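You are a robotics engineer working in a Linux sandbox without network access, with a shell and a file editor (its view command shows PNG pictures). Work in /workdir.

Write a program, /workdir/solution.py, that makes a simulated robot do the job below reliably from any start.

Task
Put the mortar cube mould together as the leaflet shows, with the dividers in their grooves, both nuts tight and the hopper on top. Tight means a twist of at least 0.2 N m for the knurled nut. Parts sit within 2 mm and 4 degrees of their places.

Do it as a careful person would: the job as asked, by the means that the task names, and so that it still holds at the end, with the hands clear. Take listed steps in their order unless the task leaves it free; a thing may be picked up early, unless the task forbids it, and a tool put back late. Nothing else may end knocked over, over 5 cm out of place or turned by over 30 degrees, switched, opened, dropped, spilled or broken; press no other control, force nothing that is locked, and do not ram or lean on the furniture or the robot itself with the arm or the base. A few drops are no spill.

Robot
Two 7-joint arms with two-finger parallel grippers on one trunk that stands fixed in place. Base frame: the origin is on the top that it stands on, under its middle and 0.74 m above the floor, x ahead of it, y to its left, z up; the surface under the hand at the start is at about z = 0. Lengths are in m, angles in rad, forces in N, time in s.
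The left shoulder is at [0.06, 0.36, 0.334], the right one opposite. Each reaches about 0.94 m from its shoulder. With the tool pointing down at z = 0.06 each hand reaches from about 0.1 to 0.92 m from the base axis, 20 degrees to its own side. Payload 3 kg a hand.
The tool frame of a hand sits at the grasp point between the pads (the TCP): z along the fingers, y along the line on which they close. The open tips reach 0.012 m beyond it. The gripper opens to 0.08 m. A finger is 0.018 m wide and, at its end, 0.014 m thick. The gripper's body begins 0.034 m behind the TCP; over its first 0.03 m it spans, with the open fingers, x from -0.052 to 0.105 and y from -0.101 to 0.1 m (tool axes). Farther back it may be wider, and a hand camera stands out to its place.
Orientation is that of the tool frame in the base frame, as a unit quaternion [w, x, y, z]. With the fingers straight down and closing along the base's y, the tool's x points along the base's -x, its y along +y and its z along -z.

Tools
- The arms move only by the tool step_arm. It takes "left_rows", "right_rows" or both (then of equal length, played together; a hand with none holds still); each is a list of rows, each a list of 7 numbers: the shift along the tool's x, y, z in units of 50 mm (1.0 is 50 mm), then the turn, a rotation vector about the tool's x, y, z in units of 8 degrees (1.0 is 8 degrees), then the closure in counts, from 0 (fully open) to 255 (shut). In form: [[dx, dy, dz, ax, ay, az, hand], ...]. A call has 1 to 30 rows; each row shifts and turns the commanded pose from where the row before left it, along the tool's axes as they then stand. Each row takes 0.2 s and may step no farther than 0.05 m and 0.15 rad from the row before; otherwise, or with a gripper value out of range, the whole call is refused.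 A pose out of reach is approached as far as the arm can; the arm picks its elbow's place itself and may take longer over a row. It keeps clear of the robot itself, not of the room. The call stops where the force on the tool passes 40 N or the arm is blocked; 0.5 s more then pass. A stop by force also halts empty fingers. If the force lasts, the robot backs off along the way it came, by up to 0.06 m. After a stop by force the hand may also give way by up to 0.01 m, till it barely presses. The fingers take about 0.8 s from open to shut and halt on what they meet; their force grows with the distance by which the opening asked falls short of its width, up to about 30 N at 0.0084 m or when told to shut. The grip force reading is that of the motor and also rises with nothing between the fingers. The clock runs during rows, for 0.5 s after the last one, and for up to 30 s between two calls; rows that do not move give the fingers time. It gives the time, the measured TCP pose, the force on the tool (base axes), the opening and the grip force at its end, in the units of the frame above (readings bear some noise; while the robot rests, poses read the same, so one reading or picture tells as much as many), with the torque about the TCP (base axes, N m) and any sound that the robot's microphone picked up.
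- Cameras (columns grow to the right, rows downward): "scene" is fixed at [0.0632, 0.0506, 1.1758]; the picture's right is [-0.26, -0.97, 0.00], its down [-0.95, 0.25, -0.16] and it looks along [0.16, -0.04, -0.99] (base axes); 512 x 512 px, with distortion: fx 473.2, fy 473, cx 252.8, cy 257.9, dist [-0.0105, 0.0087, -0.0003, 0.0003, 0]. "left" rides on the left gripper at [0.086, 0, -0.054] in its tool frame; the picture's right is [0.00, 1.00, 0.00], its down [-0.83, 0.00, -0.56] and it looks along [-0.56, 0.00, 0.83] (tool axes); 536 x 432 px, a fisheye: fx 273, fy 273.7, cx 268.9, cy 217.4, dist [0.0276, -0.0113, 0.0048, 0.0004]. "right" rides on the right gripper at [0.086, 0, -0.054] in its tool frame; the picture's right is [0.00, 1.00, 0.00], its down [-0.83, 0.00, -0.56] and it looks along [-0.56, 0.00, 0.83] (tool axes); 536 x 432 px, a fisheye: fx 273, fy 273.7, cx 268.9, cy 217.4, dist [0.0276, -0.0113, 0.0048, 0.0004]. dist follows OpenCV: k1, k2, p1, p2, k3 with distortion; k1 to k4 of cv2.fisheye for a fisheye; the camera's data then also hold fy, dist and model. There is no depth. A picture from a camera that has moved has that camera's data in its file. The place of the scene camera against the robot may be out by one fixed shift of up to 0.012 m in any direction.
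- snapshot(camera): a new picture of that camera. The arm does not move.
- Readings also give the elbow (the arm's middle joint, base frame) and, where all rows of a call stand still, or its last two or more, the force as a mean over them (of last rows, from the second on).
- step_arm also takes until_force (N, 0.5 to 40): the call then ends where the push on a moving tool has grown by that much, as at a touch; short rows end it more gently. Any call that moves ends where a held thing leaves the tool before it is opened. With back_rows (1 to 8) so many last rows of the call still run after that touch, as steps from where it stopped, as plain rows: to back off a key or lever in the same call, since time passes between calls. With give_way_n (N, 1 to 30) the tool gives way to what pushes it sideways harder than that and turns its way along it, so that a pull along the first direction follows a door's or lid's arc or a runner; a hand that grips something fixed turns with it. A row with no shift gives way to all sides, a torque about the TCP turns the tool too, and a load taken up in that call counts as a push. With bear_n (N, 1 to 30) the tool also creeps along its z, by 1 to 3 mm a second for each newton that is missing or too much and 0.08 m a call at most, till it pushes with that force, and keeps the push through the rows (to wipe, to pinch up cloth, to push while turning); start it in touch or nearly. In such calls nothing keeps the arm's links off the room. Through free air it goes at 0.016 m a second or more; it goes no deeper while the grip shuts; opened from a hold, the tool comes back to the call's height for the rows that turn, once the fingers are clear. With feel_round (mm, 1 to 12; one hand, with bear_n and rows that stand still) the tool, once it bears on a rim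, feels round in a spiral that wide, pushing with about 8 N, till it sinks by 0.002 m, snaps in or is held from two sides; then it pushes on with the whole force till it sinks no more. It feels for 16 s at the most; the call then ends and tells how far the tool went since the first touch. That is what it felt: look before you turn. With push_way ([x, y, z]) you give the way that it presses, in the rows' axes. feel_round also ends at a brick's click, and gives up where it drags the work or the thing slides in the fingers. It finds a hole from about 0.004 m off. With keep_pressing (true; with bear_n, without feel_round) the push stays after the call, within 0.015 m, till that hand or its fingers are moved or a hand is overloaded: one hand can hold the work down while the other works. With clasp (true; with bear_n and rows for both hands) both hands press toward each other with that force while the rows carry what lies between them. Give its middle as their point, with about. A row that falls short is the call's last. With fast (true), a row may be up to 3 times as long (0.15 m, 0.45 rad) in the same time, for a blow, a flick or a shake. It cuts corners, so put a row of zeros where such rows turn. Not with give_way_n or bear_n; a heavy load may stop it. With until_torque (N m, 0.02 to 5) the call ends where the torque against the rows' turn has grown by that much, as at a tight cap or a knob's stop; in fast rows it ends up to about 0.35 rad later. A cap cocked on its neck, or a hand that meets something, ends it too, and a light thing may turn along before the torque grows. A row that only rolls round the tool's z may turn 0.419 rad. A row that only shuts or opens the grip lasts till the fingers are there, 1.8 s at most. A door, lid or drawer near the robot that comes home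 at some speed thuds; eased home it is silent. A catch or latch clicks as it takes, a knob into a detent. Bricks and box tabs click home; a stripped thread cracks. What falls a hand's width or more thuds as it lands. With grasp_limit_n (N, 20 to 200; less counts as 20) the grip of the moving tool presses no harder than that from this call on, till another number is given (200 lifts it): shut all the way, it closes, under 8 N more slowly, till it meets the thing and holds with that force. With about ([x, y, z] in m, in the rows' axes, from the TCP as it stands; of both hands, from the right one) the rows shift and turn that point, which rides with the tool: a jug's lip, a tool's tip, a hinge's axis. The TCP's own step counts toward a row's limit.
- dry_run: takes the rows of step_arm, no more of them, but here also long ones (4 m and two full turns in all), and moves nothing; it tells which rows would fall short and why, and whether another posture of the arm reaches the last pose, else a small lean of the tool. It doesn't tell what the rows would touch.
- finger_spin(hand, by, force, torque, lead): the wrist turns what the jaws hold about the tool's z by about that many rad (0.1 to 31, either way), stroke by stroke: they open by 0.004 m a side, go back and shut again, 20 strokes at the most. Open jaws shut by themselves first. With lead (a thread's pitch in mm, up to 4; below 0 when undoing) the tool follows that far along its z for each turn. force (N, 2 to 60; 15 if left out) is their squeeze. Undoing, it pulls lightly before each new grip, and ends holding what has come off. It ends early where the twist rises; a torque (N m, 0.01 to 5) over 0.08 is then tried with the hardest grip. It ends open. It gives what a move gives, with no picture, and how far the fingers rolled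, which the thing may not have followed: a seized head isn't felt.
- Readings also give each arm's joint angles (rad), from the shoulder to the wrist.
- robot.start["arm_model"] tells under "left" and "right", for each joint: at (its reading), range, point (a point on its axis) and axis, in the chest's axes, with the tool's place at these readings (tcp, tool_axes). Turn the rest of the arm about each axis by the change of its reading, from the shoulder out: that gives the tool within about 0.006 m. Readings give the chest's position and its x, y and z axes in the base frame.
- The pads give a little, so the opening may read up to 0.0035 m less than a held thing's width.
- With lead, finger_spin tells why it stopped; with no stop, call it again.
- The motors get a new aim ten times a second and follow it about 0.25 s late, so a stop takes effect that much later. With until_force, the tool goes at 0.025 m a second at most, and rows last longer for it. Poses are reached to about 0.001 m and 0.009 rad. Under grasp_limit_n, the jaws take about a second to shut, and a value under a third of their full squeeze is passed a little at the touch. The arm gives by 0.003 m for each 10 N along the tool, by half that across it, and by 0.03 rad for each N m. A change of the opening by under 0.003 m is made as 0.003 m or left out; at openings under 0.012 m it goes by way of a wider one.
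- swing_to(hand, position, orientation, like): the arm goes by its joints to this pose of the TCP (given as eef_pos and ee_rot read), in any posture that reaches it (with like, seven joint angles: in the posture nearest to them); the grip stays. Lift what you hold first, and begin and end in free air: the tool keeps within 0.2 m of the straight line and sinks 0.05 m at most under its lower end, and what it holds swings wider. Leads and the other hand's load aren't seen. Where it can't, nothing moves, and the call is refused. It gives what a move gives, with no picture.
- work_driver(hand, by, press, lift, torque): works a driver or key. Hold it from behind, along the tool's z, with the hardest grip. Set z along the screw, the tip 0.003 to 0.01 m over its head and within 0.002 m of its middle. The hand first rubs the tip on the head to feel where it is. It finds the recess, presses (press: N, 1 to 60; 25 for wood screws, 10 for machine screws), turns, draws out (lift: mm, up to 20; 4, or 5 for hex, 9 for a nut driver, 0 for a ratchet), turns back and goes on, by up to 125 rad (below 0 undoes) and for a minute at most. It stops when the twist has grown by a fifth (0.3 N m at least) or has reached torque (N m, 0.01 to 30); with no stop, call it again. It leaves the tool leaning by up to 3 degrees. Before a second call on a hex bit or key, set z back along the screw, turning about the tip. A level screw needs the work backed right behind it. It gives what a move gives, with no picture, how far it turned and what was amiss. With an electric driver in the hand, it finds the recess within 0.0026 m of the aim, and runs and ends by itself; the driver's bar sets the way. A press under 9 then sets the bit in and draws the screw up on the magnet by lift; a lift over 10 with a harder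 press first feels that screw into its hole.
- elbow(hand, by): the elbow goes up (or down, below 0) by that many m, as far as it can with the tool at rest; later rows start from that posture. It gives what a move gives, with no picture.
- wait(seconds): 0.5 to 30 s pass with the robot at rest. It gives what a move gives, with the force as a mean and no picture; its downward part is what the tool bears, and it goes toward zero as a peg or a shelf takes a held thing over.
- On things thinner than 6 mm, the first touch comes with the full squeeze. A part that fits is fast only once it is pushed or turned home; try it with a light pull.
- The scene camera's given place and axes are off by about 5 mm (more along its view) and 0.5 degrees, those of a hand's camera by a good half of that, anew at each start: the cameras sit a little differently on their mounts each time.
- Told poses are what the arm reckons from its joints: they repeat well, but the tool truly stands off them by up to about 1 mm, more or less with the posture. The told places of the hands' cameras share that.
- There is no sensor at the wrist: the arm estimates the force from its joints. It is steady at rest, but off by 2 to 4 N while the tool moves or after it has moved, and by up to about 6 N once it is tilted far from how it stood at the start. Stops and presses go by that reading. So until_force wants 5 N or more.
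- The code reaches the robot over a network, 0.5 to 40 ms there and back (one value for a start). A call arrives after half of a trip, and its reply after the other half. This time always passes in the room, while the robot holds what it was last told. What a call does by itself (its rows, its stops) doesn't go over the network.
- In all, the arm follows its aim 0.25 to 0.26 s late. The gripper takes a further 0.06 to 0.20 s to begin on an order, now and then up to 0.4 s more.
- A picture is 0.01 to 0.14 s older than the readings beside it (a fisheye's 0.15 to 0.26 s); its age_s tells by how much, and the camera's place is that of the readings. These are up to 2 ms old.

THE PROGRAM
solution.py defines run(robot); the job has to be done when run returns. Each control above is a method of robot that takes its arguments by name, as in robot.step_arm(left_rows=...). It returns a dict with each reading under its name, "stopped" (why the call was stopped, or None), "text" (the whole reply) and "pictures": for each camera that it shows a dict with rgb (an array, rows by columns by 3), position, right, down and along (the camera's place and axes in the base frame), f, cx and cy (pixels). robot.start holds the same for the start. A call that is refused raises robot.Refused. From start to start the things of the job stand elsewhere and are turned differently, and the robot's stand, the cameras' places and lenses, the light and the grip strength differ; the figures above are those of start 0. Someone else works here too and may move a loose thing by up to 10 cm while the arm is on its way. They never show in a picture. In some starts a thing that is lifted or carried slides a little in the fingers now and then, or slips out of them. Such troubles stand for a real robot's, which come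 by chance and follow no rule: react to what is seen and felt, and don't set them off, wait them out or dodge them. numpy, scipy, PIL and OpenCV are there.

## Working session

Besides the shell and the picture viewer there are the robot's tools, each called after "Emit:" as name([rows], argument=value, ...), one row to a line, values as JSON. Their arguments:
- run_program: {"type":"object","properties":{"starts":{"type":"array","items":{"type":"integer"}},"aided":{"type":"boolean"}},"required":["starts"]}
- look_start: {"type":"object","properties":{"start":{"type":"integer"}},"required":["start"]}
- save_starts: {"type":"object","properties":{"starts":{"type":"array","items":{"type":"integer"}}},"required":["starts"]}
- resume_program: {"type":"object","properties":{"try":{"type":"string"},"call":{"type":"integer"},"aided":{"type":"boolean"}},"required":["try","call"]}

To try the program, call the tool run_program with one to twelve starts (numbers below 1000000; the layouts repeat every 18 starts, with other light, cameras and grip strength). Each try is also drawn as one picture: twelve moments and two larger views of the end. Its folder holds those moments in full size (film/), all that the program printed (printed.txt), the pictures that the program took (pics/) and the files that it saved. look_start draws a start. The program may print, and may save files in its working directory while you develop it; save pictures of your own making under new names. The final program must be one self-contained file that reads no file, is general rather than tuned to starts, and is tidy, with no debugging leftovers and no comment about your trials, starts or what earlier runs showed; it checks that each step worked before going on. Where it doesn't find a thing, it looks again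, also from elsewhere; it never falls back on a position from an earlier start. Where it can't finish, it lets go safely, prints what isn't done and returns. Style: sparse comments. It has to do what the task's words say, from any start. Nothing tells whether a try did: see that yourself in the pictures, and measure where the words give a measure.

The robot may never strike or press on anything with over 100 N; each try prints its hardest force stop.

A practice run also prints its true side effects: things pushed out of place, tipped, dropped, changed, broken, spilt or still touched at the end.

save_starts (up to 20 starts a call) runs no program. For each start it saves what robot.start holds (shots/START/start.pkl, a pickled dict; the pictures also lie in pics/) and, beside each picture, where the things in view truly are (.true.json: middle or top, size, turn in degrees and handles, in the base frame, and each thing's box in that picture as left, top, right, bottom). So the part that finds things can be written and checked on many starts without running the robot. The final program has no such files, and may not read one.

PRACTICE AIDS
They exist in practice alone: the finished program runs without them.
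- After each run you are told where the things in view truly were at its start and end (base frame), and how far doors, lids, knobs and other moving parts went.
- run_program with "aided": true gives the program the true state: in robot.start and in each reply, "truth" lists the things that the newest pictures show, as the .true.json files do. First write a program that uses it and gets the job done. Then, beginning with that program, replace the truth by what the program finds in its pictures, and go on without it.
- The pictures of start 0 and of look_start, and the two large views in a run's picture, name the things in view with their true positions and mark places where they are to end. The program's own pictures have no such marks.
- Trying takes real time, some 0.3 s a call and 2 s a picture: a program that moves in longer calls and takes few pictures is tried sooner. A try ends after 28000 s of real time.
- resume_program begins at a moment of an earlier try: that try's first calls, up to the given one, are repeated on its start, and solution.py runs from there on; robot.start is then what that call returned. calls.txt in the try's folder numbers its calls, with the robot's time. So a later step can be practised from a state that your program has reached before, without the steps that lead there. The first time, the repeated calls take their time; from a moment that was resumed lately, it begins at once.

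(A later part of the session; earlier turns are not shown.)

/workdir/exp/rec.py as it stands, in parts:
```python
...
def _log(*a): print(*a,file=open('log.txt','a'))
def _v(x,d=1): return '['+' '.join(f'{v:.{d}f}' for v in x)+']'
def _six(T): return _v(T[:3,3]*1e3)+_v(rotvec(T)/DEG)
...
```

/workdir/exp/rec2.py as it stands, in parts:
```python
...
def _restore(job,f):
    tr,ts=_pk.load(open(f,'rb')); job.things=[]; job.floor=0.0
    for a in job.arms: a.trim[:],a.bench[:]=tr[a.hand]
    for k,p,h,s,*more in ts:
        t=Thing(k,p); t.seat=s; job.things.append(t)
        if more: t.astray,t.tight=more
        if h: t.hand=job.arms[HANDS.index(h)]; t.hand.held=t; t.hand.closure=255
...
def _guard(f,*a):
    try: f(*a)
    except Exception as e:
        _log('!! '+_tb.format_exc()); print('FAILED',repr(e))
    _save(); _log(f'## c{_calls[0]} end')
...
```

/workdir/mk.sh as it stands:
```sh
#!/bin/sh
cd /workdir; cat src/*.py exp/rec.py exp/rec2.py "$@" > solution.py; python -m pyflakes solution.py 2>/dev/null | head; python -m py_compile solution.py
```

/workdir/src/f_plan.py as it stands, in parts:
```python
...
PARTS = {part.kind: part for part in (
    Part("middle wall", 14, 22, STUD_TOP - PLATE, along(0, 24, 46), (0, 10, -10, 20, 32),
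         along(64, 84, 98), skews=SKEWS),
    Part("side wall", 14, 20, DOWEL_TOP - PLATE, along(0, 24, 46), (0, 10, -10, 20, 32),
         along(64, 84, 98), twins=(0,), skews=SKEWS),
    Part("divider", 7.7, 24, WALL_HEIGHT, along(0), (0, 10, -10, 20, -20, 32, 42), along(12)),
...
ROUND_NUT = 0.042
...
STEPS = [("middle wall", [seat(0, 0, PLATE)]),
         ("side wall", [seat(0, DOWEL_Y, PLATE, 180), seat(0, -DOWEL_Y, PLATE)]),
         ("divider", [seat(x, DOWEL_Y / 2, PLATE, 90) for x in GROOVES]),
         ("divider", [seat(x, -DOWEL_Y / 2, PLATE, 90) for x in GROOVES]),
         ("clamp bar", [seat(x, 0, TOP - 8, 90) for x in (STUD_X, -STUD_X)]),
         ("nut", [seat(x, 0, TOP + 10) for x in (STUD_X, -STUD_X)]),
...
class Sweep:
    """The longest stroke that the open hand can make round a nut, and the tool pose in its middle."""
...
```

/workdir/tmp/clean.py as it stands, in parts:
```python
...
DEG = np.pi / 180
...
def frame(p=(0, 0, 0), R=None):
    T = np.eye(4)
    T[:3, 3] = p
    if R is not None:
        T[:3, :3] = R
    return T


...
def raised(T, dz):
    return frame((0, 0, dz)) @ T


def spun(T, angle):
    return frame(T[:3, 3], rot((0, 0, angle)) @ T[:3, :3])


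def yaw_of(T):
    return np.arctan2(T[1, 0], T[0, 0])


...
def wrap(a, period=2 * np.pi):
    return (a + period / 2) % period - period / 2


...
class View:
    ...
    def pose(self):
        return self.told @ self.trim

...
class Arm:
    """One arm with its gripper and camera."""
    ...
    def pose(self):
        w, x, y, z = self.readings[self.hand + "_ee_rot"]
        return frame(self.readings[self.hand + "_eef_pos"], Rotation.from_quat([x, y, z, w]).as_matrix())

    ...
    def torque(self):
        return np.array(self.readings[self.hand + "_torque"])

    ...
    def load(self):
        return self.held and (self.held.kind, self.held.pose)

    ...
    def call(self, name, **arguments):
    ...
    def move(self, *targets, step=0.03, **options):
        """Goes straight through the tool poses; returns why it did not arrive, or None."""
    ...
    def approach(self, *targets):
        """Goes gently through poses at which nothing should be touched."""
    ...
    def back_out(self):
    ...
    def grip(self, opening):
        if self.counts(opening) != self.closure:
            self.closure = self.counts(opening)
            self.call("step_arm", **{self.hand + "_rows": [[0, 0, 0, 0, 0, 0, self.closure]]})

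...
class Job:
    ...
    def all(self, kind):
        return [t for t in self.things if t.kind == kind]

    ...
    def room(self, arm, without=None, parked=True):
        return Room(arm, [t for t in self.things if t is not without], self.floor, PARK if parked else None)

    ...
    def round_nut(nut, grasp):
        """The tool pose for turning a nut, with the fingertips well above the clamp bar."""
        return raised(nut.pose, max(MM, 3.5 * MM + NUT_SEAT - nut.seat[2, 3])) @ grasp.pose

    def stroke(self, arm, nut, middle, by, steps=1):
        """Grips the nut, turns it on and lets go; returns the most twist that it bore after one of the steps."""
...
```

```bash
cd /workdir && grep -n "^STEPS" -A12 src/f_plan.py; grep -n "class Sweep" -A26 src/f_plan.py; cat > exp/n12.py <<'E'

STEPS[:] = [s for s in STEPS if s[0] not in ('divider','hopper')]
_turned=[0,None]; _cal=[False]
def _truth(arm,nut):
    r=arm.robot.snapshot(camera=arm.hand)
    t=[t for t in r.get('truth',[]) if 'nut' in t['name'] and np.linalg.norm(np.array(t['centre'][:2])-nut.xy)<0.012]
    if not t: return None
    t=t[0]
    if _turned[1] is not None: _turned[0]+=(_turned[1]-t['yaw']+20)%360-20
    _turned[1]=t['yaw']
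    b=[x['yaw'] for x in r['truth'] if 'base' in x['name']]
    return 'turned %.0f base %s'%(_turned[0],b)
_stroke=Job.stroke; _mid=[None]
def _st(job,arm,nut,middle,by,steps=1):
    _mid[0]=arm,middle
    if _turned[1] is None: _truth(arm,nut)
    if _turned[1] is not None and _grip[0]>33 and not _cal[0] and _turned[0]+by/DEG>2130:
        _cal[0]=True
        if _turned[0]<2120: _stroke(job,arm,nut,middle,(2125-_turned[0])*DEG); _truth(arm,nut)
        now = wrap(yaw_of(arm.aim) - yaw_of(middle))
        arm.approach(*[spun(middle, a) for a in np.linspace(now, .7, 3)]); arm.grip(0)
        T=frame((*arm.pose[:2,3],middle[2,3]),spun(middle,.7)[:3,:3])
        for a in np.arange(.035,1.5,.035):
            arm.move(spun(T,-a)); _log('## cal %.0f'%(a/DEG),arm.torque[2],arm.opening,_truth(arm,nut))
        arm.grip(ROUND_NUT); _log('## calopen',arm.torque[2])
    r=_stroke(job,arm,nut,middle,by,steps)
    _log('## stroke %.0f twist %.2f grip %.1f'%(by/DEG,r,_grip[0]),_truth(arm,nut)); return r
Job.stroke=_st
_grip=[0]; _g=Arm.grip
def _gg(arm,o):
    _g(arm,o)
    if o==0 and arm.opening>.01: _grip[0]=arm.readings[arm.hand+'_gripper_force']
Arm.grip=_gg
_tighten=Job.tighten; _bo=Arm.back_out
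def _ti(job,nut):
    _turned[:]=0,None; _cal[0]=False
    Arm.back_out=lambda a:None
    try: _tighten(job,nut)
    finally: Arm.back_out=_bo
    arm,middle=_mid[0]; _log('## extra')
    if _turned[1] is not None:
        for k in range(8):
            sweep=Sweep(job.room(arm, nut), frame(middle[:3, 3], arm.aim[:3, :3]), arm.q)
            job.stroke(arm,nut,sweep.middle,min(sweep.stroke,2.4))
    arm.back_out()
Job.tighten=_ti
E
./mk.sh exp/n12.py
```

```text
108:STEPS = [("middle wall", [seat(0, 0, PLATE)]),
109-         ("side wall", [seat(0, DOWEL_Y, PLATE, 180), seat(0, -DOWEL_Y, PLATE)]),
110-         ("divider", [seat(x, DOWEL_Y / 2, PLATE, 90) for x in GROOVES]),
111-         ("divider", [seat(x, -DOWEL_Y / 2, PLATE, 90) for x in GROOVES]),
112-         ("clamp bar", [seat(x, 0, TOP - 8, 90) for x in (STUD_X, -STUD_X)]),
113-         ("nut", [seat(x, 0, TOP + 10) for x in (STUD_X, -STUD_X)]),
114-         ("hopper", [seat(0, 0, TOP - 7)])]
115-
116-
117-def passing(path, step=0.015):
118-    return np.array([between(A, B, s) for A, B in zip(path, path[1:])
119-                     for s in np.linspace(0, 1, int(apart(A, B)[0] / step) + 2)])
120-
197:class Sweep:
198-    """The longest stroke that the open hand can make round a nut, and the tool pose in its middle."""
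199-
200-    def __init__(self, room, tool, q):
201-        self.room, self.tool, self.q = room, tool, q
202-        ahead = self.free(-1, 5.25)
203-        back = self.free(1, 5.25 - ahead)
204-        self.stroke, self.middle = min(ahead + back, 3.9), spun(tool, (back - ahead) / 2)
205-
206-    def free(self, way, most):
207-        q, chain = self.q, self.room.arm.chain
208-        for angle in np.arange(0.15, most + 0.01, 0.15):
209-            T, slack = spun(self.tool, way * angle), min(0.3, chain.slack(q).ravel()[6])
210-            q, ok = chain.follow(q, T)
211-            rolled = chain.slack(self.q - way * angle * chain.mirror[1])[6]
212-            stuck = not ok[0] or chain.slack(q)[0, 6] < slack or rolled < 0.05 or self.room.strain(q)[0] > 4
213-            if stuck or self.room.hand_gap(T[None], ROUND_NUT)[0] < 0:
214-                return angle - 0.15
215-        return most
216-
217-
218-class Plan:
219-    """Which arm takes which thing how, and to which seat or else to which place on the bench."""
220-
221-    def __init__(self, cost, arm, thing, grasp, pick, put, seat=None, place=None):
222-        self.cost, self.arm, self.thing, self.grasp = cost, arm, thing, grasp
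223-        self.pick, self.put, self.seat, self.place = pick, put, seat, place
```

```bash
cd /workdir && grep -n "STEPS" src/*.py | cut -c1-170
```

```text
src/f_plan.py:108:STEPS = [("middle wall", [seat(0, 0, PLATE)]),
src/f_plan.py:276:                   for grasp in PARTS[kind].grasps for room in rooms) for kind, seats in STEPS for place in seats)
src/f_plan.py:379:            plan = Planner(self.job, other.kind, dict(STEPS)[other.kind], other, thing.xy).fetch(np.inf)
src/g_job.py:210:        for place, twin in itertools.product([s for kind, seats in STEPS for s in seats if kind == thing.kind],
src/g_job.py:489:        for kind, seats in STEPS:
src/g_job.py:541:        left = [f"{kind} to fit" for kind, seats in STEPS for _ in self.vacant(seats)]
```

Emit:
run_program(starts=[134,133,135,123456,120,136,124,125,122,132], aided=true)

```text
start 134: the program ran to its end; ended at 917 s after 635 calls; force stops 0; side effects: none; picture: runs/039_start134/film.png
truly, at the start (base frame, m): mould base middle [0.348, 0.07, 0.038], turned 55.0 degrees; mould middle wall middle [0.18, 0.015, 0.02], turned -80.0 degrees; mould side wall middle [0.009, 0.171, 0.02], turned 176.0 degrees; mould side wall middle [0.204, -0.302, 0.02], turned 139.0 degrees; mould divider middle [0.23, 0.398, 0.026], turned -79.0 degrees; mould divider middle [0.237, 0.361, 0.026], turned -79.0 degrees; mould divider middle [0.244, 0.324, 0.026], turned -79.0 degrees; mould divider middle [0.252, 0.286, 0.026], turned -79.0 degrees; clamp bar middle [0.352, 0.246, 0.009], turned -75.0 degrees; mould divider middle [0.331, -0.117, 0.026], turned -79.0 degrees; mould divider middle [0.338, -0.154, 0.026], turned -79.0 degrees; mould divider middle [0.345, -0.192,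 0.026], turned -79.0 degrees; mould divider middle [0.352, -0.229, 0.026], turned -79.0 degrees; clamp bar middle [0.414, 0.519, 0.009], turned -132.0 degrees; filling hopper middle [0.508, -0.213, 0.02], turned -169.0 degrees; knurled nut middle [0.444, 0.327, 0.009], turned -149.0 degrees
truly, at the end (base frame, m): mould base middle [0.348, 0.07, 0.038], turned 55.0 degrees; mould middle wall middle [0.348, 0.07, 0.035], turned -125.0 degrees; mould side wall middle [0.392, 0.039, 0.035], turned 56.0 degrees; mould side wall middle [0.304, 0.101, 0.035], turned -125.0 degrees; mould divider middle [0.23, 0.398, 0.026], turned -79.0 degrees; mould divider middle [0.237, 0.361, 0.026], turned -79.0 degrees; mould divider middle [0.244, 0.324, 0.026], turned -79.0 degrees; mould divider middle [0.252, 0.286, 0.026], turned -79.0 degrees; clamp bar middle [0.293, -0.01, 0.056], turned 55.0 degrees; mould divider middle [0.331, -0.117, 0.026], turned -79.0 degrees; mould divider middle [0.338, -0.154, 0.026], turned -79.0 degrees; mould divider middle [0.345, -0.192, 0.026], turned -79.0 degrees; mould divider middle [0.352, -0.229, 0.026], turned -79.0 degrees; clamp bar middle [0.404, 0.15, 0.056], turned -123.0 degrees; filling hopper middle [0.508, -0.213, 0.02], turned -169.0 degrees; knurled nut middle [0.404, 0.151, 0.074], turned -4.0 degrees
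The mould is put together.

start 133: the program ran to its end; ended at 1011 s after 748 calls; force stops 0; side effects: none; picture: runs/039_start133/film.png
truly, at the start (base frame, m): mould base middle [0.375, -0.057, 0.038], turned 114.0 degrees; mould middle wall middle [0.193, 0.007, 0.02], turned -77.0 degrees; mould side wall middle [0.079, 0.146, 0.02], turned -63.0 degrees; mould side wall middle [0.23, -0.266, 0.02], turned -80.0 degrees; mould divider middle [0.273, 0.23, 0.026], turned -90.0 degrees; mould divider middle [0.273, 0.192, 0.026], turned -90.0 degrees; mould divider middle [0.273, 0.154, 0.026], turned -90.0 degrees; mould divider middle [0.273, 0.116, 0.026], turned -90.0 degrees; clamp bar middle [0.442, 0.194, 0.009], turned 0.0 degrees; mould divider middle [0.387, -0.277, 0.026], turned -80.0 degrees; mould divider middle [0.394, -0.315, 0.026], turned -80.0 degrees; mould divider middle [0.401, -0.352, 0.026], turned -80.0 degrees; mould divider middle [0.408, -0.389, 0.026], turned -80.0 degrees; clamp bar middle [0.352, 0.285, 0.009], turned -150.0 degrees; filling hopper middle [0.543, -0.308, 0.02], turned -62.0 degrees; knurled nut middle [0.243, 0.348, 0.009], turned 175.0 degrees
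truly, at the end (base frame, m): mould base middle [0.374, -0.057, 0.038], turned 114.0 degrees; mould middle wall middle [0.375, -0.057, 0.035], turned -66.0 degrees; mould side wall middle [0.424, -0.036, 0.035], turned 114.0 degrees; mould side wall middle [0.326, -0.08, 0.035], turned -66.0 degrees; mould divider middle [0.273, 0.23, 0.026], turned -90.0 degrees; mould divider middle [0.273, 0.192, 0.026], turned -90.0 degrees; mould divider middle [0.273, 0.154, 0.026], turned -90.0 degrees; mould divider middle [0.273, 0.116, 0.026], turned -90.0 degrees; clamp bar middle [0.334, 0.032, 0.056], turned 115.0 degrees; mould divider middle [0.387, -0.277, 0.026], turned -80.0 degrees; mould divider middle [0.394, -0.315, 0.026], turned -80.0 degrees; mould divider middle [0.401, -0.352, 0.026], turned -80.0 degrees; mould divider middle [0.408, -0.389, 0.026], turned -80.0 degrees; clamp bar middle [0.416, -0.147, 0.056], turned -66.0 degrees; filling hopper middle [0.543, -0.308, 0.02], turned -62.0 degrees; knurled nut middle [0.415, -0.147, 0.074], turned -145.0 degrees
The mould is put together.

start 135: the program ran to its end; ended at 728 s after 518 calls; force stops 0; side effects: none; picture: runs/039_start135/film.png
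truly, at the start (base frame, m): mould base middle [0.371, -0.099, 0.038], turned -1.0 degrees; mould middle wall middle [0.175, -0.107, 0.02], turned -85.0 degrees; mould side wall middle [0.16, 0.174, 0.02], turned -91.0 degrees; mould side wall middle [0.109, -0.112, 0.02], turned 100.0 degrees; mould divider middle [0.328, 0.164, 0.026], turned -65.0 degrees; mould divider middle [0.344, 0.129, 0.026], turned -65.0 degrees; mould divider middle [0.361, 0.095, 0.026], turned -65.0 degrees; mould divider middle [0.377, 0.061, 0.026], turned -65.0 degrees; clamp bar middle [0.575, 0.248, 0.009], turned -171.0 degrees; mould divider middle [0.299, -0.284, 0.026], turned -101.0 degrees; mould divider middle [0.292, -0.322, 0.026], turned -101.0 degrees; mould divider middle [0.285, -0.359, 0.026], turned -101.0 degrees; mould divider middle [0.278, -0.396, 0.026], turned -101.0 degrees; clamp bar middle [0.471, 0.064, 0.009], turned -14.0 degrees; filling hopper middle [0.419, -0.34, 0.02], turned -92.0 degrees; knurled nut middle [0.319, 0.309, 0.009], turned -158.0 degrees
truly, at the end (base frame, m): mould base middle [0.371, -0.099, 0.038], turned -1.0 degrees; mould middle wall middle [0.372, -0.099, 0.035], turned -2.0 degrees; mould side wall middle [0.369, -0.153, 0.035], turned -1.0 degrees; mould side wall middle [0.373, -0.045, 0.035], turned 178.0 degrees; mould divider middle [0.328, 0.164, 0.026], turned -65.0 degrees; mould divider middle [0.344, 0.129, 0.026], turned -65.0 degrees; mould divider middle [0.361, 0.095, 0.026], turned -65.0 degrees; mould divider middle [0.377, 0.061, 0.026], turned -65.0 degrees; clamp bar middle [0.273, -0.097, 0.056], turned 178.0 degrees; mould divider middle [0.299, -0.284, 0.026], turned -101.0 degrees; mould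 divider middle [0.292, -0.322, 0.026], turned -101.0 degrees; mould divider middle [0.285, -0.359, 0.026], turned -101.0 degrees; mould divider middle [0.278, -0.396, 0.026], turned -101.0 degrees; clamp bar middle [0.47, -0.102, 0.056], turned -1.0 degrees; filling hopper middle [0.419, -0.34, 0.02], turned -92.0 degrees; knurled nut middle [0.469, -0.102, 0.074], turned -148.0 degrees
The mould is put together.

start 123456: the program ran to its end; ended at 974 s after 682 calls; force stops 0; side effects: none; picture: runs/039_start123456/film.png
truly, at the start (base frame, m): mould base middle [0.391, 0.224, 0.038], turned -86.0 degrees; mould middle wall middle [0.251, 0.217, 0.02], turned 89.0 degrees; mould side wall middle [0.171, 0.563, 0.02], turned 133.0 degrees; mould side wall middle [0.221, -0.16, 0.02], turned 98.0 degrees; mould divider middle [0.37, 0.508, 0.026], turned -97.0 degrees; mould divider middle [0.365, 0.47, 0.026], turned -97.0 degrees; mould divider middle [0.36, 0.433, 0.026], turned -97.0 degrees; mould divider middle [0.355, 0.395, 0.026], turned -97.0 degrees; clamp bar middle [0.129, 0.222, 0.009], turned -86.0 degrees; mould divider middle [0.313, 0.022, 0.026], turned -86.0 degrees; mould divider middle [0.316, -0.015, 0.026], turned -86.0 degrees; mould divider middle [0.319, -0.053, 0.026], turned -86.0 degrees; mould divider middle [0.322, -0.091, 0.026], turned -86.0 degrees; clamp bar middle [0.523, 0.518, 0.009], turned -143.0 degrees; filling hopper middle [0.508, -0.116, 0.02], turned -170.0 degrees; knurled nut middle [0.448, 0.418, 0.009], turned -78.0 degrees
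truly, at the end (base frame, m): mould base middle [0.391, 0.224, 0.038], turned -86.0 degrees; mould middle wall middle [0.391, 0.225, 0.035], turned -86.0 degrees; mould side wall middle [0.337, 0.221, 0.035], turned -86.0 degrees; mould side wall middle [0.445, 0.228, 0.035], turned 94.0 degrees; mould divider middle [0.37, 0.508, 0.026], turned -97.0 degrees; mould divider middle [0.365, 0.47, 0.026], turned -97.0 degrees; mould divider middle [0.36, 0.433, 0.026], turned -97.0 degrees; mould divider middle [0.355, 0.395, 0.026], turned -97.0 degrees; clamp bar middle [0.384, 0.323, 0.056], turned 94.0 degrees; mould divider middle [0.313, 0.022, 0.026], turned -86.0 degrees; mould divider middle [0.316, -0.015, 0.026], turned -86.0 degrees; mould divider middle [0.319, -0.053, 0.026], turned -86.0 degrees; mould divider middle [0.322, -0.091, 0.026], turned -86.0 degrees; clamp bar middle [0.398, 0.127, 0.056], turned 94.0 degrees; filling hopper middle [0.508, -0.116, 0.02], turned -170.0 degrees; knurled nut middle [0.385, 0.322, 0.074], turned -146.0 degrees
The mould is put together.

start 120: the program ran to its end; ended at 836 s after 587 calls; force stops 0; side effects: none; picture: runs/039_start120/film.png
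truly, at the start (base frame, m): mould base middle [0.391, 0.224, 0.038], turned -86.0 degrees; mould middle wall middle [0.25, 0.217, 0.02], turned 89.0 degrees; mould side wall middle [0.171, 0.563, 0.02], turned 134.0 degrees; mould side wall middle [0.221, -0.16, 0.02], turned 98.0 degrees; mould divider middle [0.37, 0.508, 0.026], turned -97.0 degrees; mould divider middle [0.365, 0.47, 0.026], turned -97.0 degrees; mould divider middle [0.36, 0.433, 0.026], turned -97.0 degrees; mould divider middle [0.355, 0.395, 0.026], turned -97.0 degrees; clamp bar middle [0.129, 0.222, 0.009], turned -86.0 degrees; mould divider middle [0.313, 0.023, 0.026], turned -86.0 degrees; mould divider middle [0.316, -0.015, 0.026], turned -86.0 degrees; mould divider middle [0.319, -0.053, 0.026], turned -86.0 degrees; mould divider middle [0.322, -0.091, 0.026], turned -86.0 degrees; clamp bar middle [0.523, 0.518, 0.009], turned -143.0 degrees; filling hopper middle [0.508, -0.116, 0.02], turned -170.0 degrees; knurled nut middle [0.448, 0.418, 0.009], turned -78.0 degrees
truly, at the end (base frame, m): mould base middle [0.391, 0.224, 0.038], turned -86.0 degrees; mould middle wall middle [0.391, 0.224, 0.035], turned 94.0 degrees; mould side wall middle [0.337, 0.221, 0.035], turned -86.0 degrees; mould side wall middle [0.445, 0.228, 0.035], turned 94.0 degrees; mould divider middle [0.37, 0.508, 0.026], turned -97.0 degrees; mould divider middle [0.365, 0.47, 0.026], turned -97.0 degrees; mould divider middle [0.36, 0.433, 0.026], turned -97.0 degrees; mould divider middle [0.355, 0.395, 0.026], turned -97.0 degrees; clamp bar middle [0.385, 0.322, 0.056], turned 94.0 degrees; mould divider middle [0.313, 0.023, 0.026], turned -86.0 degrees; mould divider middle [0.316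, -0.015, 0.026], turned -86.0 degrees; mould divider middle [0.319, -0.053, 0.026], turned -86.0 degrees; mould divider middle [0.322, -0.091, 0.026], turned -86.0 degrees; clamp bar middle [0.398, 0.126, 0.056], turned -85.0 degrees; filling hopper middle [0.508, -0.116, 0.02], turned -170.0 degrees; knurled nut middle [0.385, 0.322, 0.074], turned 126.0 degrees
The mould is put together.

start 136: the program ran to its end; ended at 1086 s after 707 calls; force stops 0; side effects: none; picture: runs/039_start136/film.png
truly, at the start (base frame, m): mould base middle [0.427, 0.004, 0.038], turned -94.0 degrees; mould middle wall middle [0.157, -0.08, 0.02], turned 90.0 degrees; mould side wall middle [0.234, 0.243, 0.02], turned -84.0 degrees; mould side wall middle [0.259, -0.129, 0.02], turned -89.0 degrees; mould divider middle [0.315, 0.284, 0.026], turned -74.0 degrees; mould divider middle [0.325, 0.247, 0.026], turned -74.0 degrees; mould divider middle [0.335, 0.211, 0.026], turned -74.0 degrees; mould divider middle [0.346, 0.174, 0.026], turned -74.0 degrees; clamp bar middle [0.352, 0.393, 0.009], turned -99.0 degrees; mould divider middle [0.326, -0.175, 0.026], turned -85.0 degrees; mould divider middle [0.33, -0.213, 0.026], turned -85.0 degrees; mould divider middle [0.333, -0.251, 0.026], turned -85.0 degrees; mould divider middle [0.336, -0.289, 0.026], turned -85.0 degrees; filling hopper middle [0.484, -0.265, 0.02], turned -88.0 degrees; knurled nut middle [0.143, 0.193, 0.009], turned 13.0 degrees; knurled nut middle [0.461, 0.269, 0.009], turned 168.0 degrees
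truly, at the end (base frame, m): mould base middle [0.427, 0.005, 0.038], turned -94.0 degrees; mould middle wall middle [0.427, 0.004, 0.035], turned 86.0 degrees; mould side wall middle [0.481, 0.001, 0.035], turned 86.0 degrees; mould side wall middle [0.373, 0.008, 0.035], turned -94.0 degrees; mould divider middle [0.315, 0.284, 0.026], turned -74.0 degrees; mould divider middle [0.325, 0.247, 0.026], turned -74.0 degrees; mould divider middle [0.335, 0.211, 0.026], turned -74.0 degrees; mould divider middle [0.346, 0.174, 0.026], turned -74.0 degrees; clamp bar middle [0.434, 0.103, 0.056], turned 86.0 degrees; mould divider middle [0.326, -0.175, 0.026], turned -85.0 degrees; mould divider middle [0.33, -0.213, 0.026], turned -85.0 degrees; mould divider middle [0.333, -0.251, 0.026], turned -85.0 degrees; mould divider middle [0.336, -0.289, 0.026], turned -85.0 degrees; clamp bar middle [0.421, -0.094, 0.056], turned -94.0 degrees; filling hopper middle [0.484, -0.265, 0.02], turned -88.0 degrees; knurled nut middle [0.42, -0.093, 0.074], turned 14.0 degrees
The mould is put together.

start 124: the program ran to its end; ended at 819 s after 622 calls; force stops 0; side effects: none; picture: runs/039_start124/film.png
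truly, at the start (base frame, m): mould base middle [0.419, 0.074, 0.038], turned -106.0 degrees; mould middle wall middle [0.171, 0.08, 0.02], turned 8.0 degrees; mould side wall middle [0.579, 0.444, 0.02], turned -13.0 degrees; mould side wall middle [0.173, -0.122, 0.02], turned 97.0 degrees; mould divider middle [0.417, 0.42, 0.026], turned -113.0 degrees; mould divider middle [0.403, 0.385, 0.026], turned -113.0 degrees; mould divider middle [0.388, 0.35, 0.026], turned -113.0 degrees; mould divider middle [0.373, 0.315, 0.026], turned -113.0 degrees; clamp bar middle [0.598, 0.344, 0.009], turned 100.0 degrees; mould divider middle [0.312, -0.078, 0.026], turned -104.0 degrees; mould divider middle [0.303, -0.115, 0.026], turned -104.0 degrees; mould divider middle [0.294, -0.152, 0.026], turned -104.0 degrees; mould divider middle [0.285, -0.189, 0.026], turned -104.0 degrees; clamp bar middle [0.247, 0.236, 0.009], turned -57.0 degrees; filling hopper middle [0.434, -0.174, 0.02], turned -95.0 degrees; knurled nut middle [0.563, 0.529, 0.009], turned 11.0 degrees
truly, at the end (base frame, m): mould base middle [0.419, 0.074, 0.038], turned -106.0 degrees; mould middle wall middle [0.419, 0.074, 0.035], turned -106.0 degrees; mould side wall middle [0.471, 0.059, 0.035], turned 74.0 degrees; mould side wall middle [0.367, 0.089, 0.035], turned -106.0 degrees; mould divider middle [0.417, 0.42, 0.026], turned -113.0 degrees; mould divider middle [0.403, 0.385, 0.026], turned -113.0 degrees; mould divider middle [0.388, 0.35, 0.026], turned -113.0 degrees; mould divider middle [0.373, 0.315, 0.026], turned -113.0 degrees; clamp bar middle [0.392, -0.021, 0.056], turned -106.0 degrees; mould divider middle [0.312, -0.078, 0.026], turned -104.0 degrees; mould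 divider middle [0.303, -0.115, 0.026], turned -104.0 degrees; mould divider middle [0.294, -0.152, 0.026], turned -104.0 degrees; mould divider middle [0.285, -0.189, 0.026], turned -104.0 degrees; clamp bar middle [0.446, 0.168, 0.056], turned -106.0 degrees; filling hopper middle [0.434, -0.174, 0.02], turned -95.0 degrees; knurled nut middle [0.446, 0.168, 0.073], turned -153.0 degrees
The mould is put together.

start 125: the program ran to its end; ended at 793 s after 632 calls; force stops 0; side effects: none; picture: runs/039_start125/film.png
truly, at the start (base frame, m): mould base middle [0.409, -0.161, 0.038], turned -79.0 degrees; mould middle wall middle [0.143, -0.061, 0.02], turned -50.0 degrees; mould side wall middle [0.181, 0.191, 0.02], turned -161.0 degrees; mould side wall middle [0.311, -0.486, 0.02], turned -47.0 degrees; mould divider middle [0.35, 0.138, 0.026], turned -92.0 degrees; mould divider middle [0.349, 0.1, 0.026], turned -92.0 degrees; mould divider middle [0.348, 0.062, 0.026], turned -92.0 degrees; mould divider middle [0.347, 0.024, 0.026], turned -92.0 degrees; clamp bar middle [0.227, -0.272, 0.009], turned 89.0 degrees; mould divider middle [0.41, -0.362, 0.026], turned -77.0 degrees; mould divider middle [0.418, -0.399, 0.026], turned -77.0 degrees; mould divider middle [0.426, -0.436, 0.026], turned -77.0 degrees; mould divider middle [0.435, -0.473, 0.026], turned -77.0 degrees; clamp bar middle [0.538, 0.134, 0.009], turned -97.0 degrees; filling hopper middle [0.542, -0.414, 0.02], turned 102.0 degrees; knurled nut middle [0.217, -0.198, 0.009], turned 34.0 degrees
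truly, at the end (base frame, m): mould base middle [0.409, -0.161, 0.038], turned -79.0 degrees; mould middle wall middle [0.41, -0.161, 0.035], turned 101.0 degrees; mould side wall middle [0.356, -0.171, 0.035], turned -79.0 degrees; mould side wall middle [0.463, -0.151, 0.035], turned 101.0 degrees; mould divider middle [0.35, 0.138, 0.026], turned -92.0 degrees; mould divider middle [0.349, 0.1, 0.026], turned -92.0 degrees; mould divider middle [0.348, 0.062, 0.026], turned -92.0 degrees; mould divider middle [0.347, 0.024, 0.026], turned -92.0 degrees; clamp bar middle [0.392, -0.065, 0.056], turned 100.0 degrees; mould divider middle [0.41, -0.362, 0.026], turned -77.0 degrees; mould divider middle [0.418, -0.399, 0.026], turned -77.0 degrees; mould divider middle [0.426, -0.436, 0.026], turned -77.0 degrees; mould divider middle [0.435, -0.473, 0.026], turned -77.0 degrees; clamp bar middle [0.428, -0.257, 0.056], turned 101.0 degrees; filling hopper middle [0.542, -0.414, 0.02], turned 102.0 degrees; knurled nut middle [0.428, -0.257, 0.074], turned -90.0 degrees
The mould is put together.

start 122: the program ran to its end; ended at 869 s after 659 calls; force stops 0; side effects: none; picture: runs/039_start122/film.png
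truly, at the start (base frame, m): mould base middle [0.402, 0.063, 0.038], turned -107.0 degrees; mould middle wall middle [0.248, 0.124, 0.02], turned -99.0 degrees; mould side wall middle [0.483, 0.486, 0.02], turned -174.0 degrees; mould side wall middle [0.093, 0.079, 0.02], turned 79.0 degrees; mould divider middle [0.37, 0.356, 0.026], turned -111.0 degrees; mould divider middle [0.356, 0.32, 0.026], turned -111.0 degrees; mould divider middle [0.343, 0.285, 0.026], turned -111.0 degrees; mould divider middle [0.329, 0.249, 0.026], turned -111.0 degrees; clamp bar middle [0.245, 0.42, 0.009], turned 171.0 degrees; mould divider middle [0.278, -0.135, 0.026], turned -109.0 degrees; mould divider middle [0.266, -0.171, 0.026], turned -109.0 degrees; mould divider middle [0.253, -0.206, 0.026], turned -109.0 degrees; mould divider middle [0.24, -0.242, 0.026], turned -109.0 degrees; clamp bar middle [0.503, 0.231, 0.009], turned 67.0 degrees; filling hopper middle [0.415, -0.239, 0.02], turned 49.0 degrees; knurled nut middle [0.538, 0.303, 0.009], turned 129.0 degrees
truly, at the end (base frame, m): mould base middle [0.401, 0.063, 0.038], turned -108.0 degrees; mould middle wall middle [0.401, 0.063, 0.035], turned 73.0 degrees; mould side wall middle [0.35, 0.079, 0.035], turned -108.0 degrees; mould side wall middle [0.453, 0.047, 0.035], turned 72.0 degrees; mould divider middle [0.37, 0.356, 0.026], turned -111.0 degrees; mould divider middle [0.356, 0.32, 0.026], turned -111.0 degrees; mould divider middle [0.343, 0.285, 0.026], turned -111.0 degrees; mould divider middle [0.329, 0.249, 0.026], turned -111.0 degrees; clamp bar middle [0.372, -0.031, 0.056], turned 72.0 degrees; mould divider middle [0.278, -0.135, 0.026], turned -109.0 degrees; mould divider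 middle [0.266, -0.171, 0.026], turned -109.0 degrees; mould divider middle [0.253, -0.206, 0.026], turned -109.0 degrees; mould divider middle [0.24, -0.242, 0.026], turned -109.0 degrees; clamp bar middle [0.431, 0.156, 0.056], turned -108.0 degrees; filling hopper middle [0.415, -0.239, 0.02], turned 49.0 degrees; knurled nut middle [0.431, 0.157, 0.073], turned 151.0 degrees
The mould is put together.

start 132: the program ran to its end; ended at 886 s after 668 calls; force stops 0; side effects: none; picture: runs/039_start132/film.png
truly, at the start (base frame, m): mould base middle [0.328, 0.091, 0.038], turned -101.0 degrees; mould middle wall middle [0.163, 0.009, 0.02], turned -93.0 degrees; mould side wall middle [0.007, 0.188, 0.02], turned -49.0 degrees; mould side wall middle [0.252, -0.173, 0.02], turned 94.0 degrees; mould divider middle [0.233, 0.416, 0.026], turned -90.0 degrees; mould divider middle [0.234, 0.378, 0.026], turned -90.0 degrees; mould divider middle [0.234, 0.34, 0.026], turned -90.0 degrees; mould divider middle [0.234, 0.302, 0.026], turned -90.0 degrees; clamp bar middle [0.353, 0.307, 0.009], turned -119.0 degrees; mould divider middle [0.101, -0.007, 0.026], turned -94.0 degrees; mould divider middle [0.098, -0.045, 0.026], turned -94.0 degrees; mould divider middle [0.096, -0.082, 0.026], turned -94.0 degrees; mould divider middle [0.094, -0.12, 0.026], turned -94.0 degrees; clamp bar middle [0.459, 0.477, 0.009], turned 141.0 degrees; filling hopper middle [0.42, -0.262, 0.02], turned -4.0 degrees; knurled nut middle [0.349, 0.425, 0.009], turned 110.0 degrees
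truly, at the end (base frame, m): mould base middle [0.328, 0.091, 0.038], turned -101.0 degrees; mould middle wall middle [0.328, 0.091, 0.035], turned -101.0 degrees; mould side wall middle [0.275, 0.102, 0.035], turned -101.0 degrees; mould side wall middle [0.381, 0.081, 0.035], turned 79.0 degrees; mould divider middle [0.233, 0.416, 0.026], turned -90.0 degrees; mould divider middle [0.234, 0.378, 0.026], turned -90.0 degrees; mould divider middle [0.234, 0.34, 0.026], turned -90.0 degrees; mould divider middle [0.234, 0.302, 0.026], turned -90.0 degrees; clamp bar middle [0.346, 0.188, 0.056], turned 79.0 degrees; mould divider middle [0.101, -0.007, 0.026], turned -94.0 degrees; mould divider middle [0.098, -0.045, 0.026], turned -94.0 degrees; mould divider middle [0.096, -0.082, 0.026], turned -94.0 degrees; mould divider middle [0.094, -0.12, 0.026], turned -94.0 degrees; clamp bar middle [0.31, -0.006, 0.056], turned -101.0 degrees; filling hopper middle [0.42, -0.262, 0.02], turned -4.0 degrees; knurled nut middle [0.346, 0.188, 0.073], turned -3.0 degrees
The mould is put together.
```

```bash
cd /workdir; python - <<'E'
import re,glob
for f in sorted(glob.glob('runs/039_*/log.txt')):
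    out=[];g=0
    for l in open(f):
        m=re.match(r'## stroke (\d+) twist (\S+) grip (\S+) turned (\d+)',l)
        if m and int(m[4])>1900: out.append(f'{m[1]}:{int(m[4])-2160}'+(f'({m[2]})' if m[1]=='34' else '')); g=m[3]
        if l.startswith('## extra') and out and out[-1]!='\n': out.append('|')
        if ' tighten ' in l and out: print(f[9:-8],g,*out); out=[]
E
```

```text
start120 24.1 195:-236 195:-41 195:38 34:38(0.18) 119:38 34:39(0.31) 69:39
start122 40.2 223:-208 223:22 223:23 34:24(0.57) 69:24
start122 39.5 138:25 138:26 138:27 138:27 138:28 138:29 138:30 138:30
start123456 22.2 200:-220 200:-12 200:10 34:10(0.24) 138:10 34:11(0.36) 69:11
start124 42.8 195:-201 195:25 195:27 34:28(0.32) 69:28
start124 43.2 138:29 138:30 138:31 138:33 138:34 138:35 138:36 138:38
start125 41.7 158:-244 158:-86 158:20 34:21(0.52) 69:21
start125 42.0 138:22 138:22 138:23 138:24 138:24 138:25 138:26 138:27
start132 39.4 193:-202 193:26 193:27 34:27(0.51) 69:28
start133 21.8 181:-238 181:-55 181:8 34:8(0.22) 108:9 34:9(0.28) 69:9
start133 22.0 138:9 138:10 138:11 138:11 138:11 138:11 138:12 138:12
start134 20.4 156:-113 156:18 34:20(0.27) 108:21 34:21(0.39) 69:22
start134 19.8 138:24 138:24 138:24 138:25 138:25 138:26 138:27 138:27
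start135 22.6 210:-60 210:9 34:9(0.30) 69:10
start135 23.4 138:10 138:10 138:11 138:12 138:12 138:12 138:12 138:13
start136 23.9 209:-239 209:-30 209:10 209:11 34:12(0.25) 141:12 141:12 34:12(0.28) 69:12
start136 24.2 138:13 138:14 138:14 138:14 138:14 138:15 138:15 138:15
```

```bash
cd /workdir && python - <<'E'
import re,glob
for f in sorted(glob.glob('runs/039_*/log.txt')):
    out=[]
    for l in open(f):
        m=re.match(r'## cal (\d+) (\S+) (\S+) turned (\d+)',l)
        if m: out.append(f'{int(m[4])-2160}:{m[2]}')
        if l.startswith('## calopen'): print(f[9:-8],*out,l[3:]); out=[]
E
```

```text
start122 -32:0.18 -30:-0.13 -28:-0.09 -26:0.11 -24:0.02 -22:0.04 -20:0.14 -18:-0.06 -16:-0.06 -13:0.0 -12:0.04 -10:0.08 -8:0.13 -6:-0.02 -4:0.15 -2:0.21 0:0.13 2:0.25 4:0.28 6:0.47 8:0.48 10:0.46 12:0.44 14:0.43 15:0.44 17:0.48 18:0.66 19:0.58 19:0.59 19:0.36 19:0.17 19:0.36 20:0.42 20:0.24 20:0.35 20:0.15 20:-0.02 20:0.13 20:0.21 20:0.38 20:0.36 20:0.57 calopen -0.04

start124 -34:0.21 -32:0.21 -30:0.12 -28:0.19 -26:0.15 -24:0.11 -22:0.26 -20:0.2 -18:0.11 -16:0.16 -14:0.17 -12:0.15 -10:0.14 -8:0.04 -6:0.1 -4:0.18 -2:0.15 -1:0.21 1:0.19 3:0.24 5:0.21 6:0.34 8:0.26 10:0.4 11:0.3 13:0.37 14:0.44 15:0.49 17:0.49 19:0.53 20:0.59 22:0.66 22:0.79 23:0.75 23:0.51 23:0.41 23:0.55 24:0.43 24:0.38 24:0.43 24:0.32 24:0.23 calopen 0.05

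start125 -33:0.11 -31:0.14 -30:0.14 -28:0.12 -25:0.1 -24:0.12 -22:0.09 -19:0.12 -17:0.1 -16:0.11 -14:0.08 -12:0.03 -10:0.07 -8:0.04 -6:0.01 -4:0.08 -4:-0.1 -4:0.04 -2:0.12 -1:0.09 1:0.18 2:0.25 4:0.26 5:0.24 7:0.26 8:0.38 10:0.3 11:0.35 13:0.44 15:0.34 16:0.44 18:0.46 18:0.49 18:0.39 19:0.38 19:0.39 19:0.34 19:0.23 19:0.2 19:0.1 19:0.13 19:0.05 calopen -0.05

start132 -32:0.07 -30:0.1 -28:0.15 -26:0.17 -24:0.17 -23:0.12 -20:0.09 -19:0.12 -16:0.11 -15:0.1 -12:0.02 -10:0.01 -8:0.14 -6:0.05 -4:0.18 -3:0.09 -1:0.31 1:0.27 3:0.12 5:0.38 7:0.26 8:0.41 10:0.45 11:0.34 13:0.44 14:0.4 16:0.42 17:0.45 19:0.4 20:0.47 21:0.52 21:0.56 21:0.55 22:0.45 22:0.56 22:0.44 22:0.54 22:0.36 22:0.42 22:0.27 22:0.18 22:0.13 calopen 0.13
```

```bash
cd /workdir && python - <<'E'
import re,glob,pickle,numpy as np
from scipy.optimize import least_squares
D=[]
for i,f in enumerate(sorted(glob.glob('runs/039_*/log.txt'))):
    d=[(int(m[1]),float(m[2]),int(m[4])-2160) for m in map(re.compile(r'## cal (\d+) (\S+) (\S+) turned (\d+)').match,open(f)) if m]
    if d:
        d=np.array(d); d=d[d[:,2]<=17]
        r=least_squares(lambda p:p[0]+p[1]*np.maximum(0,d[:,2]-p[2])-d[:,1],[.1,.02,-4.3]); print(f[9:-8],r.x.round(3),r.fun.std().round(3))
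for r in sorted(glob.glob('runs/039_*')):
    seq=[]
    for s in sorted(glob.glob(r+'/s[0-9]*.pkl')):
        t=pickle.load(open(s,'rb'))['truth'] or []
        b=[x['yaw'] for x in t if 'base' in x['name']]
        c=tuple(int((x['yaw']-b[0]+90)%180-90) for x in t if 'clamp' in x['name'] and abs(x['centre'][2]-.056)<.002) if b else ()
        n=[x['centre'][2] for x in t if 'nut' in x['name']]
        if c and (not seq or seq[-1][1]!=c): seq.append((s[-7:-4],c,n))
    print(r[9:],*seq)
E
python - <<'E'
import re,glob,numpy as np
free=[];fin=[]
for f in sorted(glob.glob('/workdir/runs/03[2789]_*/log.txt')+glob.glob('/workdir/runs/023_*/log.txt')):
    tot=0;seq=[]
    for l in open(f):
        if l.startswith('# level') and l[8].isdigit(): lev=float(l[8:12])
        m=re.match(r'# stroke (\S+) twist (\S+)',l)
        if m and m[2][-1].isdigit():
            if m[1]=='0.6': seq.append((round(tot/6.283,1),lev,float(m[2])))
            tot+=float(m[1])
        if l.startswith('## c') and ' tighten ' in l:
            if 'None' in l:
                free+=[s[2] for s in seq if s[0]<5.8 and s[1]>65.5]; fin.append((round(tot/6.283,1),f[14:-8],seq)); tot=0
            seq=[]
print(len(free),np.sort(free))
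for x in sorted(fin)[:10]: print(x)
print(len(fin))
E
```

```text
start122 [  0.017   0.018 -11.593] 0.081
start124 [ 0.156  0.017 -1.553] 0.048
start125 [ 0.081  0.018 -4.   ] 0.052
start132 [ 0.105  0.016 -6.783] 0.061
start120 ('048', (0,), [0.009]) ('053', (1,), [0.009]) ('069', (0, 1), [0.009])
start122 ('057', (0,), [0.009]) ('065', (0, 0), [0.009]) ('078', (0, -1), [0.074]) ('091', (0, 0), [0.073])
start123456 ('049', (0,), [0.009]) ('089', (0, 0), [0.009])
start124 ('048', (0,), [0.009]) ('056', (0, 0), [0.009]) ('064', (0, 1), [0.08]) ('069', (1, 1), [0.073]) ('070', (0, 0), [0.073])
start125 ('048', (-1,), [0.009]) ('056', (-1, 0), [0.009])
start132 ('048', (0,), [0.009]) ('065', (0, 0), [0.009])
start133 ('071', (0,), [0.009]) ('085', (1, 0), [0.009])
start134 ('056', (0,), [0.009]) ('061', (2,), [0.009]) ('070', (0, 2), [0.009]) ('085', (1, 2), [0.074])
start135 ('048', (-1,), [0.009]) ('056', (-1, 0), [0.009]) ('069', (0, 1), [0.074]) ('070', (0, 0), [0.074]) ('081', (-1, -1), [0.074]) ('082', (0, 0), [0.074])
start136 ('048', (0,), [0.009]) ('081', (0, 0), [0.009])
51 [-0.07 -0.07 -0.03 -0.03 -0.03 -0.02 -0.02 -0.01 -0.01  0.    0.    0.01
  0.01  0.01  0.02  0.02  0.03  0.03  0.05  0.05  0.05  0.06  0.06  0.06
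  0.07  0.08  0.08  0.08  0.09  0.1   0.1   0.1   0.11  0.11  0.13  0.13
  0.13  0.13  0.13  0.13  0.14  0.16  0.17  0.17  0.18  0.18  0.21  0.22
  0.25  0.27  0.27]
(6.4, '032_start24', [(4.8, 66.0, 0.05), (6.1, 65.1, 0.38)])
(6.4, '037_start121', [(4.8, 66.0, 0.08), (6.1, 64.8, 0.28)])
(6.4, '038_start135', [(4.8, 66.0, -0.03), (6.1, 65.0, 0.3)])
(6.5, '032_start27', [(4.8, 66.1, 0.13), (6.2, 64.9, 0.35)])
(6.5, '032_start94', [(5.0, 65.9, 0.21), (6.2, 64.9, 0.35)])
(6.5, '037_start119', [(4.8, 66.1, 0.01), (6.2, 64.8, 0.31)])
(6.5, '038_start654321', [(4.8, 66.0, -0.07), (6.2, 65.1, 0.68)])
(6.6, '023_start54', [(4.8, 66.2, -0.02), (6.3, 65.0, 0.29)])
(6.6, '032_start35', [(4.8, 66.2, -0.07), (6.3, 65.0, 0.53)])
(6.6, '032_start44', [(4.8, 66.2, 0.27), (6.3, 65.3, 0.34)])
115
```

```bash
cd /workdir && grep -n -B3 -A3 '## extra' runs/039_start133/log.txt | cut -c1-150; grep -n ' tighten ' runs/039_start133/log.txt; sed -n '1,3p' runs/039_start133/calls.txt; tail -3 runs/039_start133/calls.txt;  grep -n -B3 -A3 '## extra' runs/039_start135/log.txt | cut -c1-150; grep -n ' tighten ' runs/039_start135/log.txt
```

```text
624-# stroke 1.2 twist 0.13
625-## stroke 69 twist 0.13 grip 21.8 turned 2169 base [114.0]
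626-## c452 tighten None cpu 3
627:## extra
628-c453 666s step_arm r n=8 until_force=10 p=[415.3 -145.6 82.7] F=[1.2 -1.0 0.6] Tz=0.08 w=0.0422
629-c454 667s step_arm r n=1  p=[414.9 -146.1 82.6] F=[0.5 -2.4 1.3] Tz=0.01 w=0.0259
630-c455 670s step_arm r n=13 until_torque=0.9 p=[414.1 -146.6 82.5] F=[2.3 -4.8 -0.6] Tz=-0.05 w=0.0266
--
952-# stroke 1.2 twist 0.13
953-## stroke 69 twist 0.13 grip 22.1 None
954-## c676 tighten None cpu 4
955:## extra
956-c677 1008s step_arm r n=2  p=[332.3 32.6 127.5] F=[1.3 -0.1 -1.4] Tz=-0.06 w=0.0418
957-c678 1010s swing_to r n=0  p=[540.6 -283.7 376.5] F=[0.7 -0.6 0.2] Tz=-0.01 w=0.0418 J=[0.04 -0.21 0.14 2.19 -0.05 1.17 -0.38] dq=0.01
958-c679 1012s swing_to r n=0  p=[328.6 -544.4 616.3] F=[1.1 0.6 -0.6] Tz=-0.03 w=0.0418 J=[-0.56 -0.60 -0.02 1.90 -0.01 1.84 -0.59] dq=0.04
626:## c452 tighten None cpu 3
954:## c676 tighten None cpu 4
1 1.1 s step_arm
2 2.1 s step_arm
3 3.9 s swing_to
746 1007.8 s step_arm
747 1009.6 s swing_to
748 1011.5 s swing_to
459-# stroke 1.2 twist 0.09
460-## stroke 69 twist 0.09 grip 22.6 turned 2170 base [-2.0]
461-## c322 tighten None cpu 3
462:## extra
463-c323 473s step_arm r n=8 until_force=10 p=[469.8 -101.9 83.2] F=[0.0 -1.4 -0.1] Tz=0.06 w=0.0426
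464-c324 474s step_arm r n=1  p=[469.8 -101.8 83.6] F=[0.8 -0.2 -0.1] Tz=0.04 w=0.0258
465-c325 478s step_arm r n=13 until_torque=0.9 p=[470.0 -101.6 82.8] F=[1.0 -0.5 0.4] Tz=0.15 w=0.0266
--
674-# stroke 1.2 twist 0.14
675-## stroke 69 twist 0.14 grip 22.9 None
676-## c465 tighten None cpu 3
677:## extra
678-c466 724s step_arm r n=2  p=[273.8 -96.9 128.3] F=[-0.3 -0.3 -1.9] Tz=0.07 w=0.0426
679-c467 726s swing_to r n=0  p=[480.0 -276.0 354.6] F=[-0.5 -1.1 0.2] Tz=0.1 w=0.0426 J=[-0.04 -0.39 0.22 2.41 0.10 1.12 -0.47] dq=0.02
680-c468 728s swing_to r n=0  p=[328.7 -544.3 616.1] F=[1.2 0.8 0.7] Tz=0.12 w=0.0426 J=[-0.56 -0.60 -0.02 1.91 -0.01 1.83 -0.59] dq=0.04
461:## c322 tighten None cpu 3
676:## c465 tighten None cpu 3
```

```bash
cd /workdir && grep -E '^c45[0-2] ' runs/039_start133/log.txt | cut -c1-120; awk '$2>655 && $2<667' runs/039_start133/calls.txt; cat > exp/n13.py <<'E'

def run(robot):
    job=Job(robot); _restore(job,'/workdir/runs/039_start133/c452.pkl'); arm=job.arms[1]; self=job
    nut=[n for n in job.all('nut') if n.seat is not None][0]
    turned=[9,None]
    def truth():
        r=arm.call('snapshot',camera=arm.hand)
        t=[t for t in r.get('truth',[]) if 'nut' in t['name']][0]
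        if turned[1] is not None: turned[0]+=(turned[1]-t['yaw']+180)%360-180
        turned[1]=t['yaw']; return 't %.0f turned %.0f'%(arm.readings['t'],turned[0])
    def test():
        _log('## t0',truth())
        sweep=Sweep(self.room(arm, nut), frame(self.round_nut(nut, PARTS['nut'].grasps[0])[:3, 3], arm.aim[:3, :3]), arm.q); M=sweep.middle
        def stroke(name,by,row,dz=0):
            now = wrap(yaw_of(arm.aim) - yaw_of(M))
            arm.approach(*[raised(spun(M, a),dz) for a in np.linspace(now, by/2, 3)]); arm.grip(0)
            C=frame((*arm.pose[:2,3],M[2,3]+dz),M[:3,:3])
            s=arm.move(*[spun(C,a) for a in np.linspace(by/2,-by/2,int(by/row)+1)[1:]],until_torque=.9)
            f=arm.readings[arm.hand+'_wrist_force']; arm.grip(ROUND_NUT); _log('##',name,row,s,_v(f),truth(),_six(arm.pose))
        for row in ROWS: stroke('slow',min(30*row+.001,3),row)
        arm.move(raised(arm.aim,.045))
    _guard(test)
ROWS=[.04]*6+[.1]*6+[.02]*4
E
./mk.sh exp/n13.py
```

```text
c450 661s step_arm r n=1  p=[414.9 -145.9 82.9] F=[1.5 -0.4 -0.1] Tz=-0.19 w=0.0259
c451 663s step_arm r n=7 until_torque=0.9 p=[415.4 -145.9 83.0] F=[5.4 -1.5 -0.2] Tz=0.04 w=0.0263
c452 664s step_arm r n=1  p=[415.3 -145.9 82.9] F=[1.6 0.1 -0.2] Tz=-0.09 w=0.0422
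460 655.6 s step_arm
461 656.5 s step_arm
462 657.5 s step_arm
463 657.5 s snapshot
464 659.2 s step_arm
465 659.9 s step_arm
466 660.8 s step_arm
467 662.7 s step_arm
468 664.0 s step_arm
469 664.0 s snapshot
470 666.2 s step_arm
```

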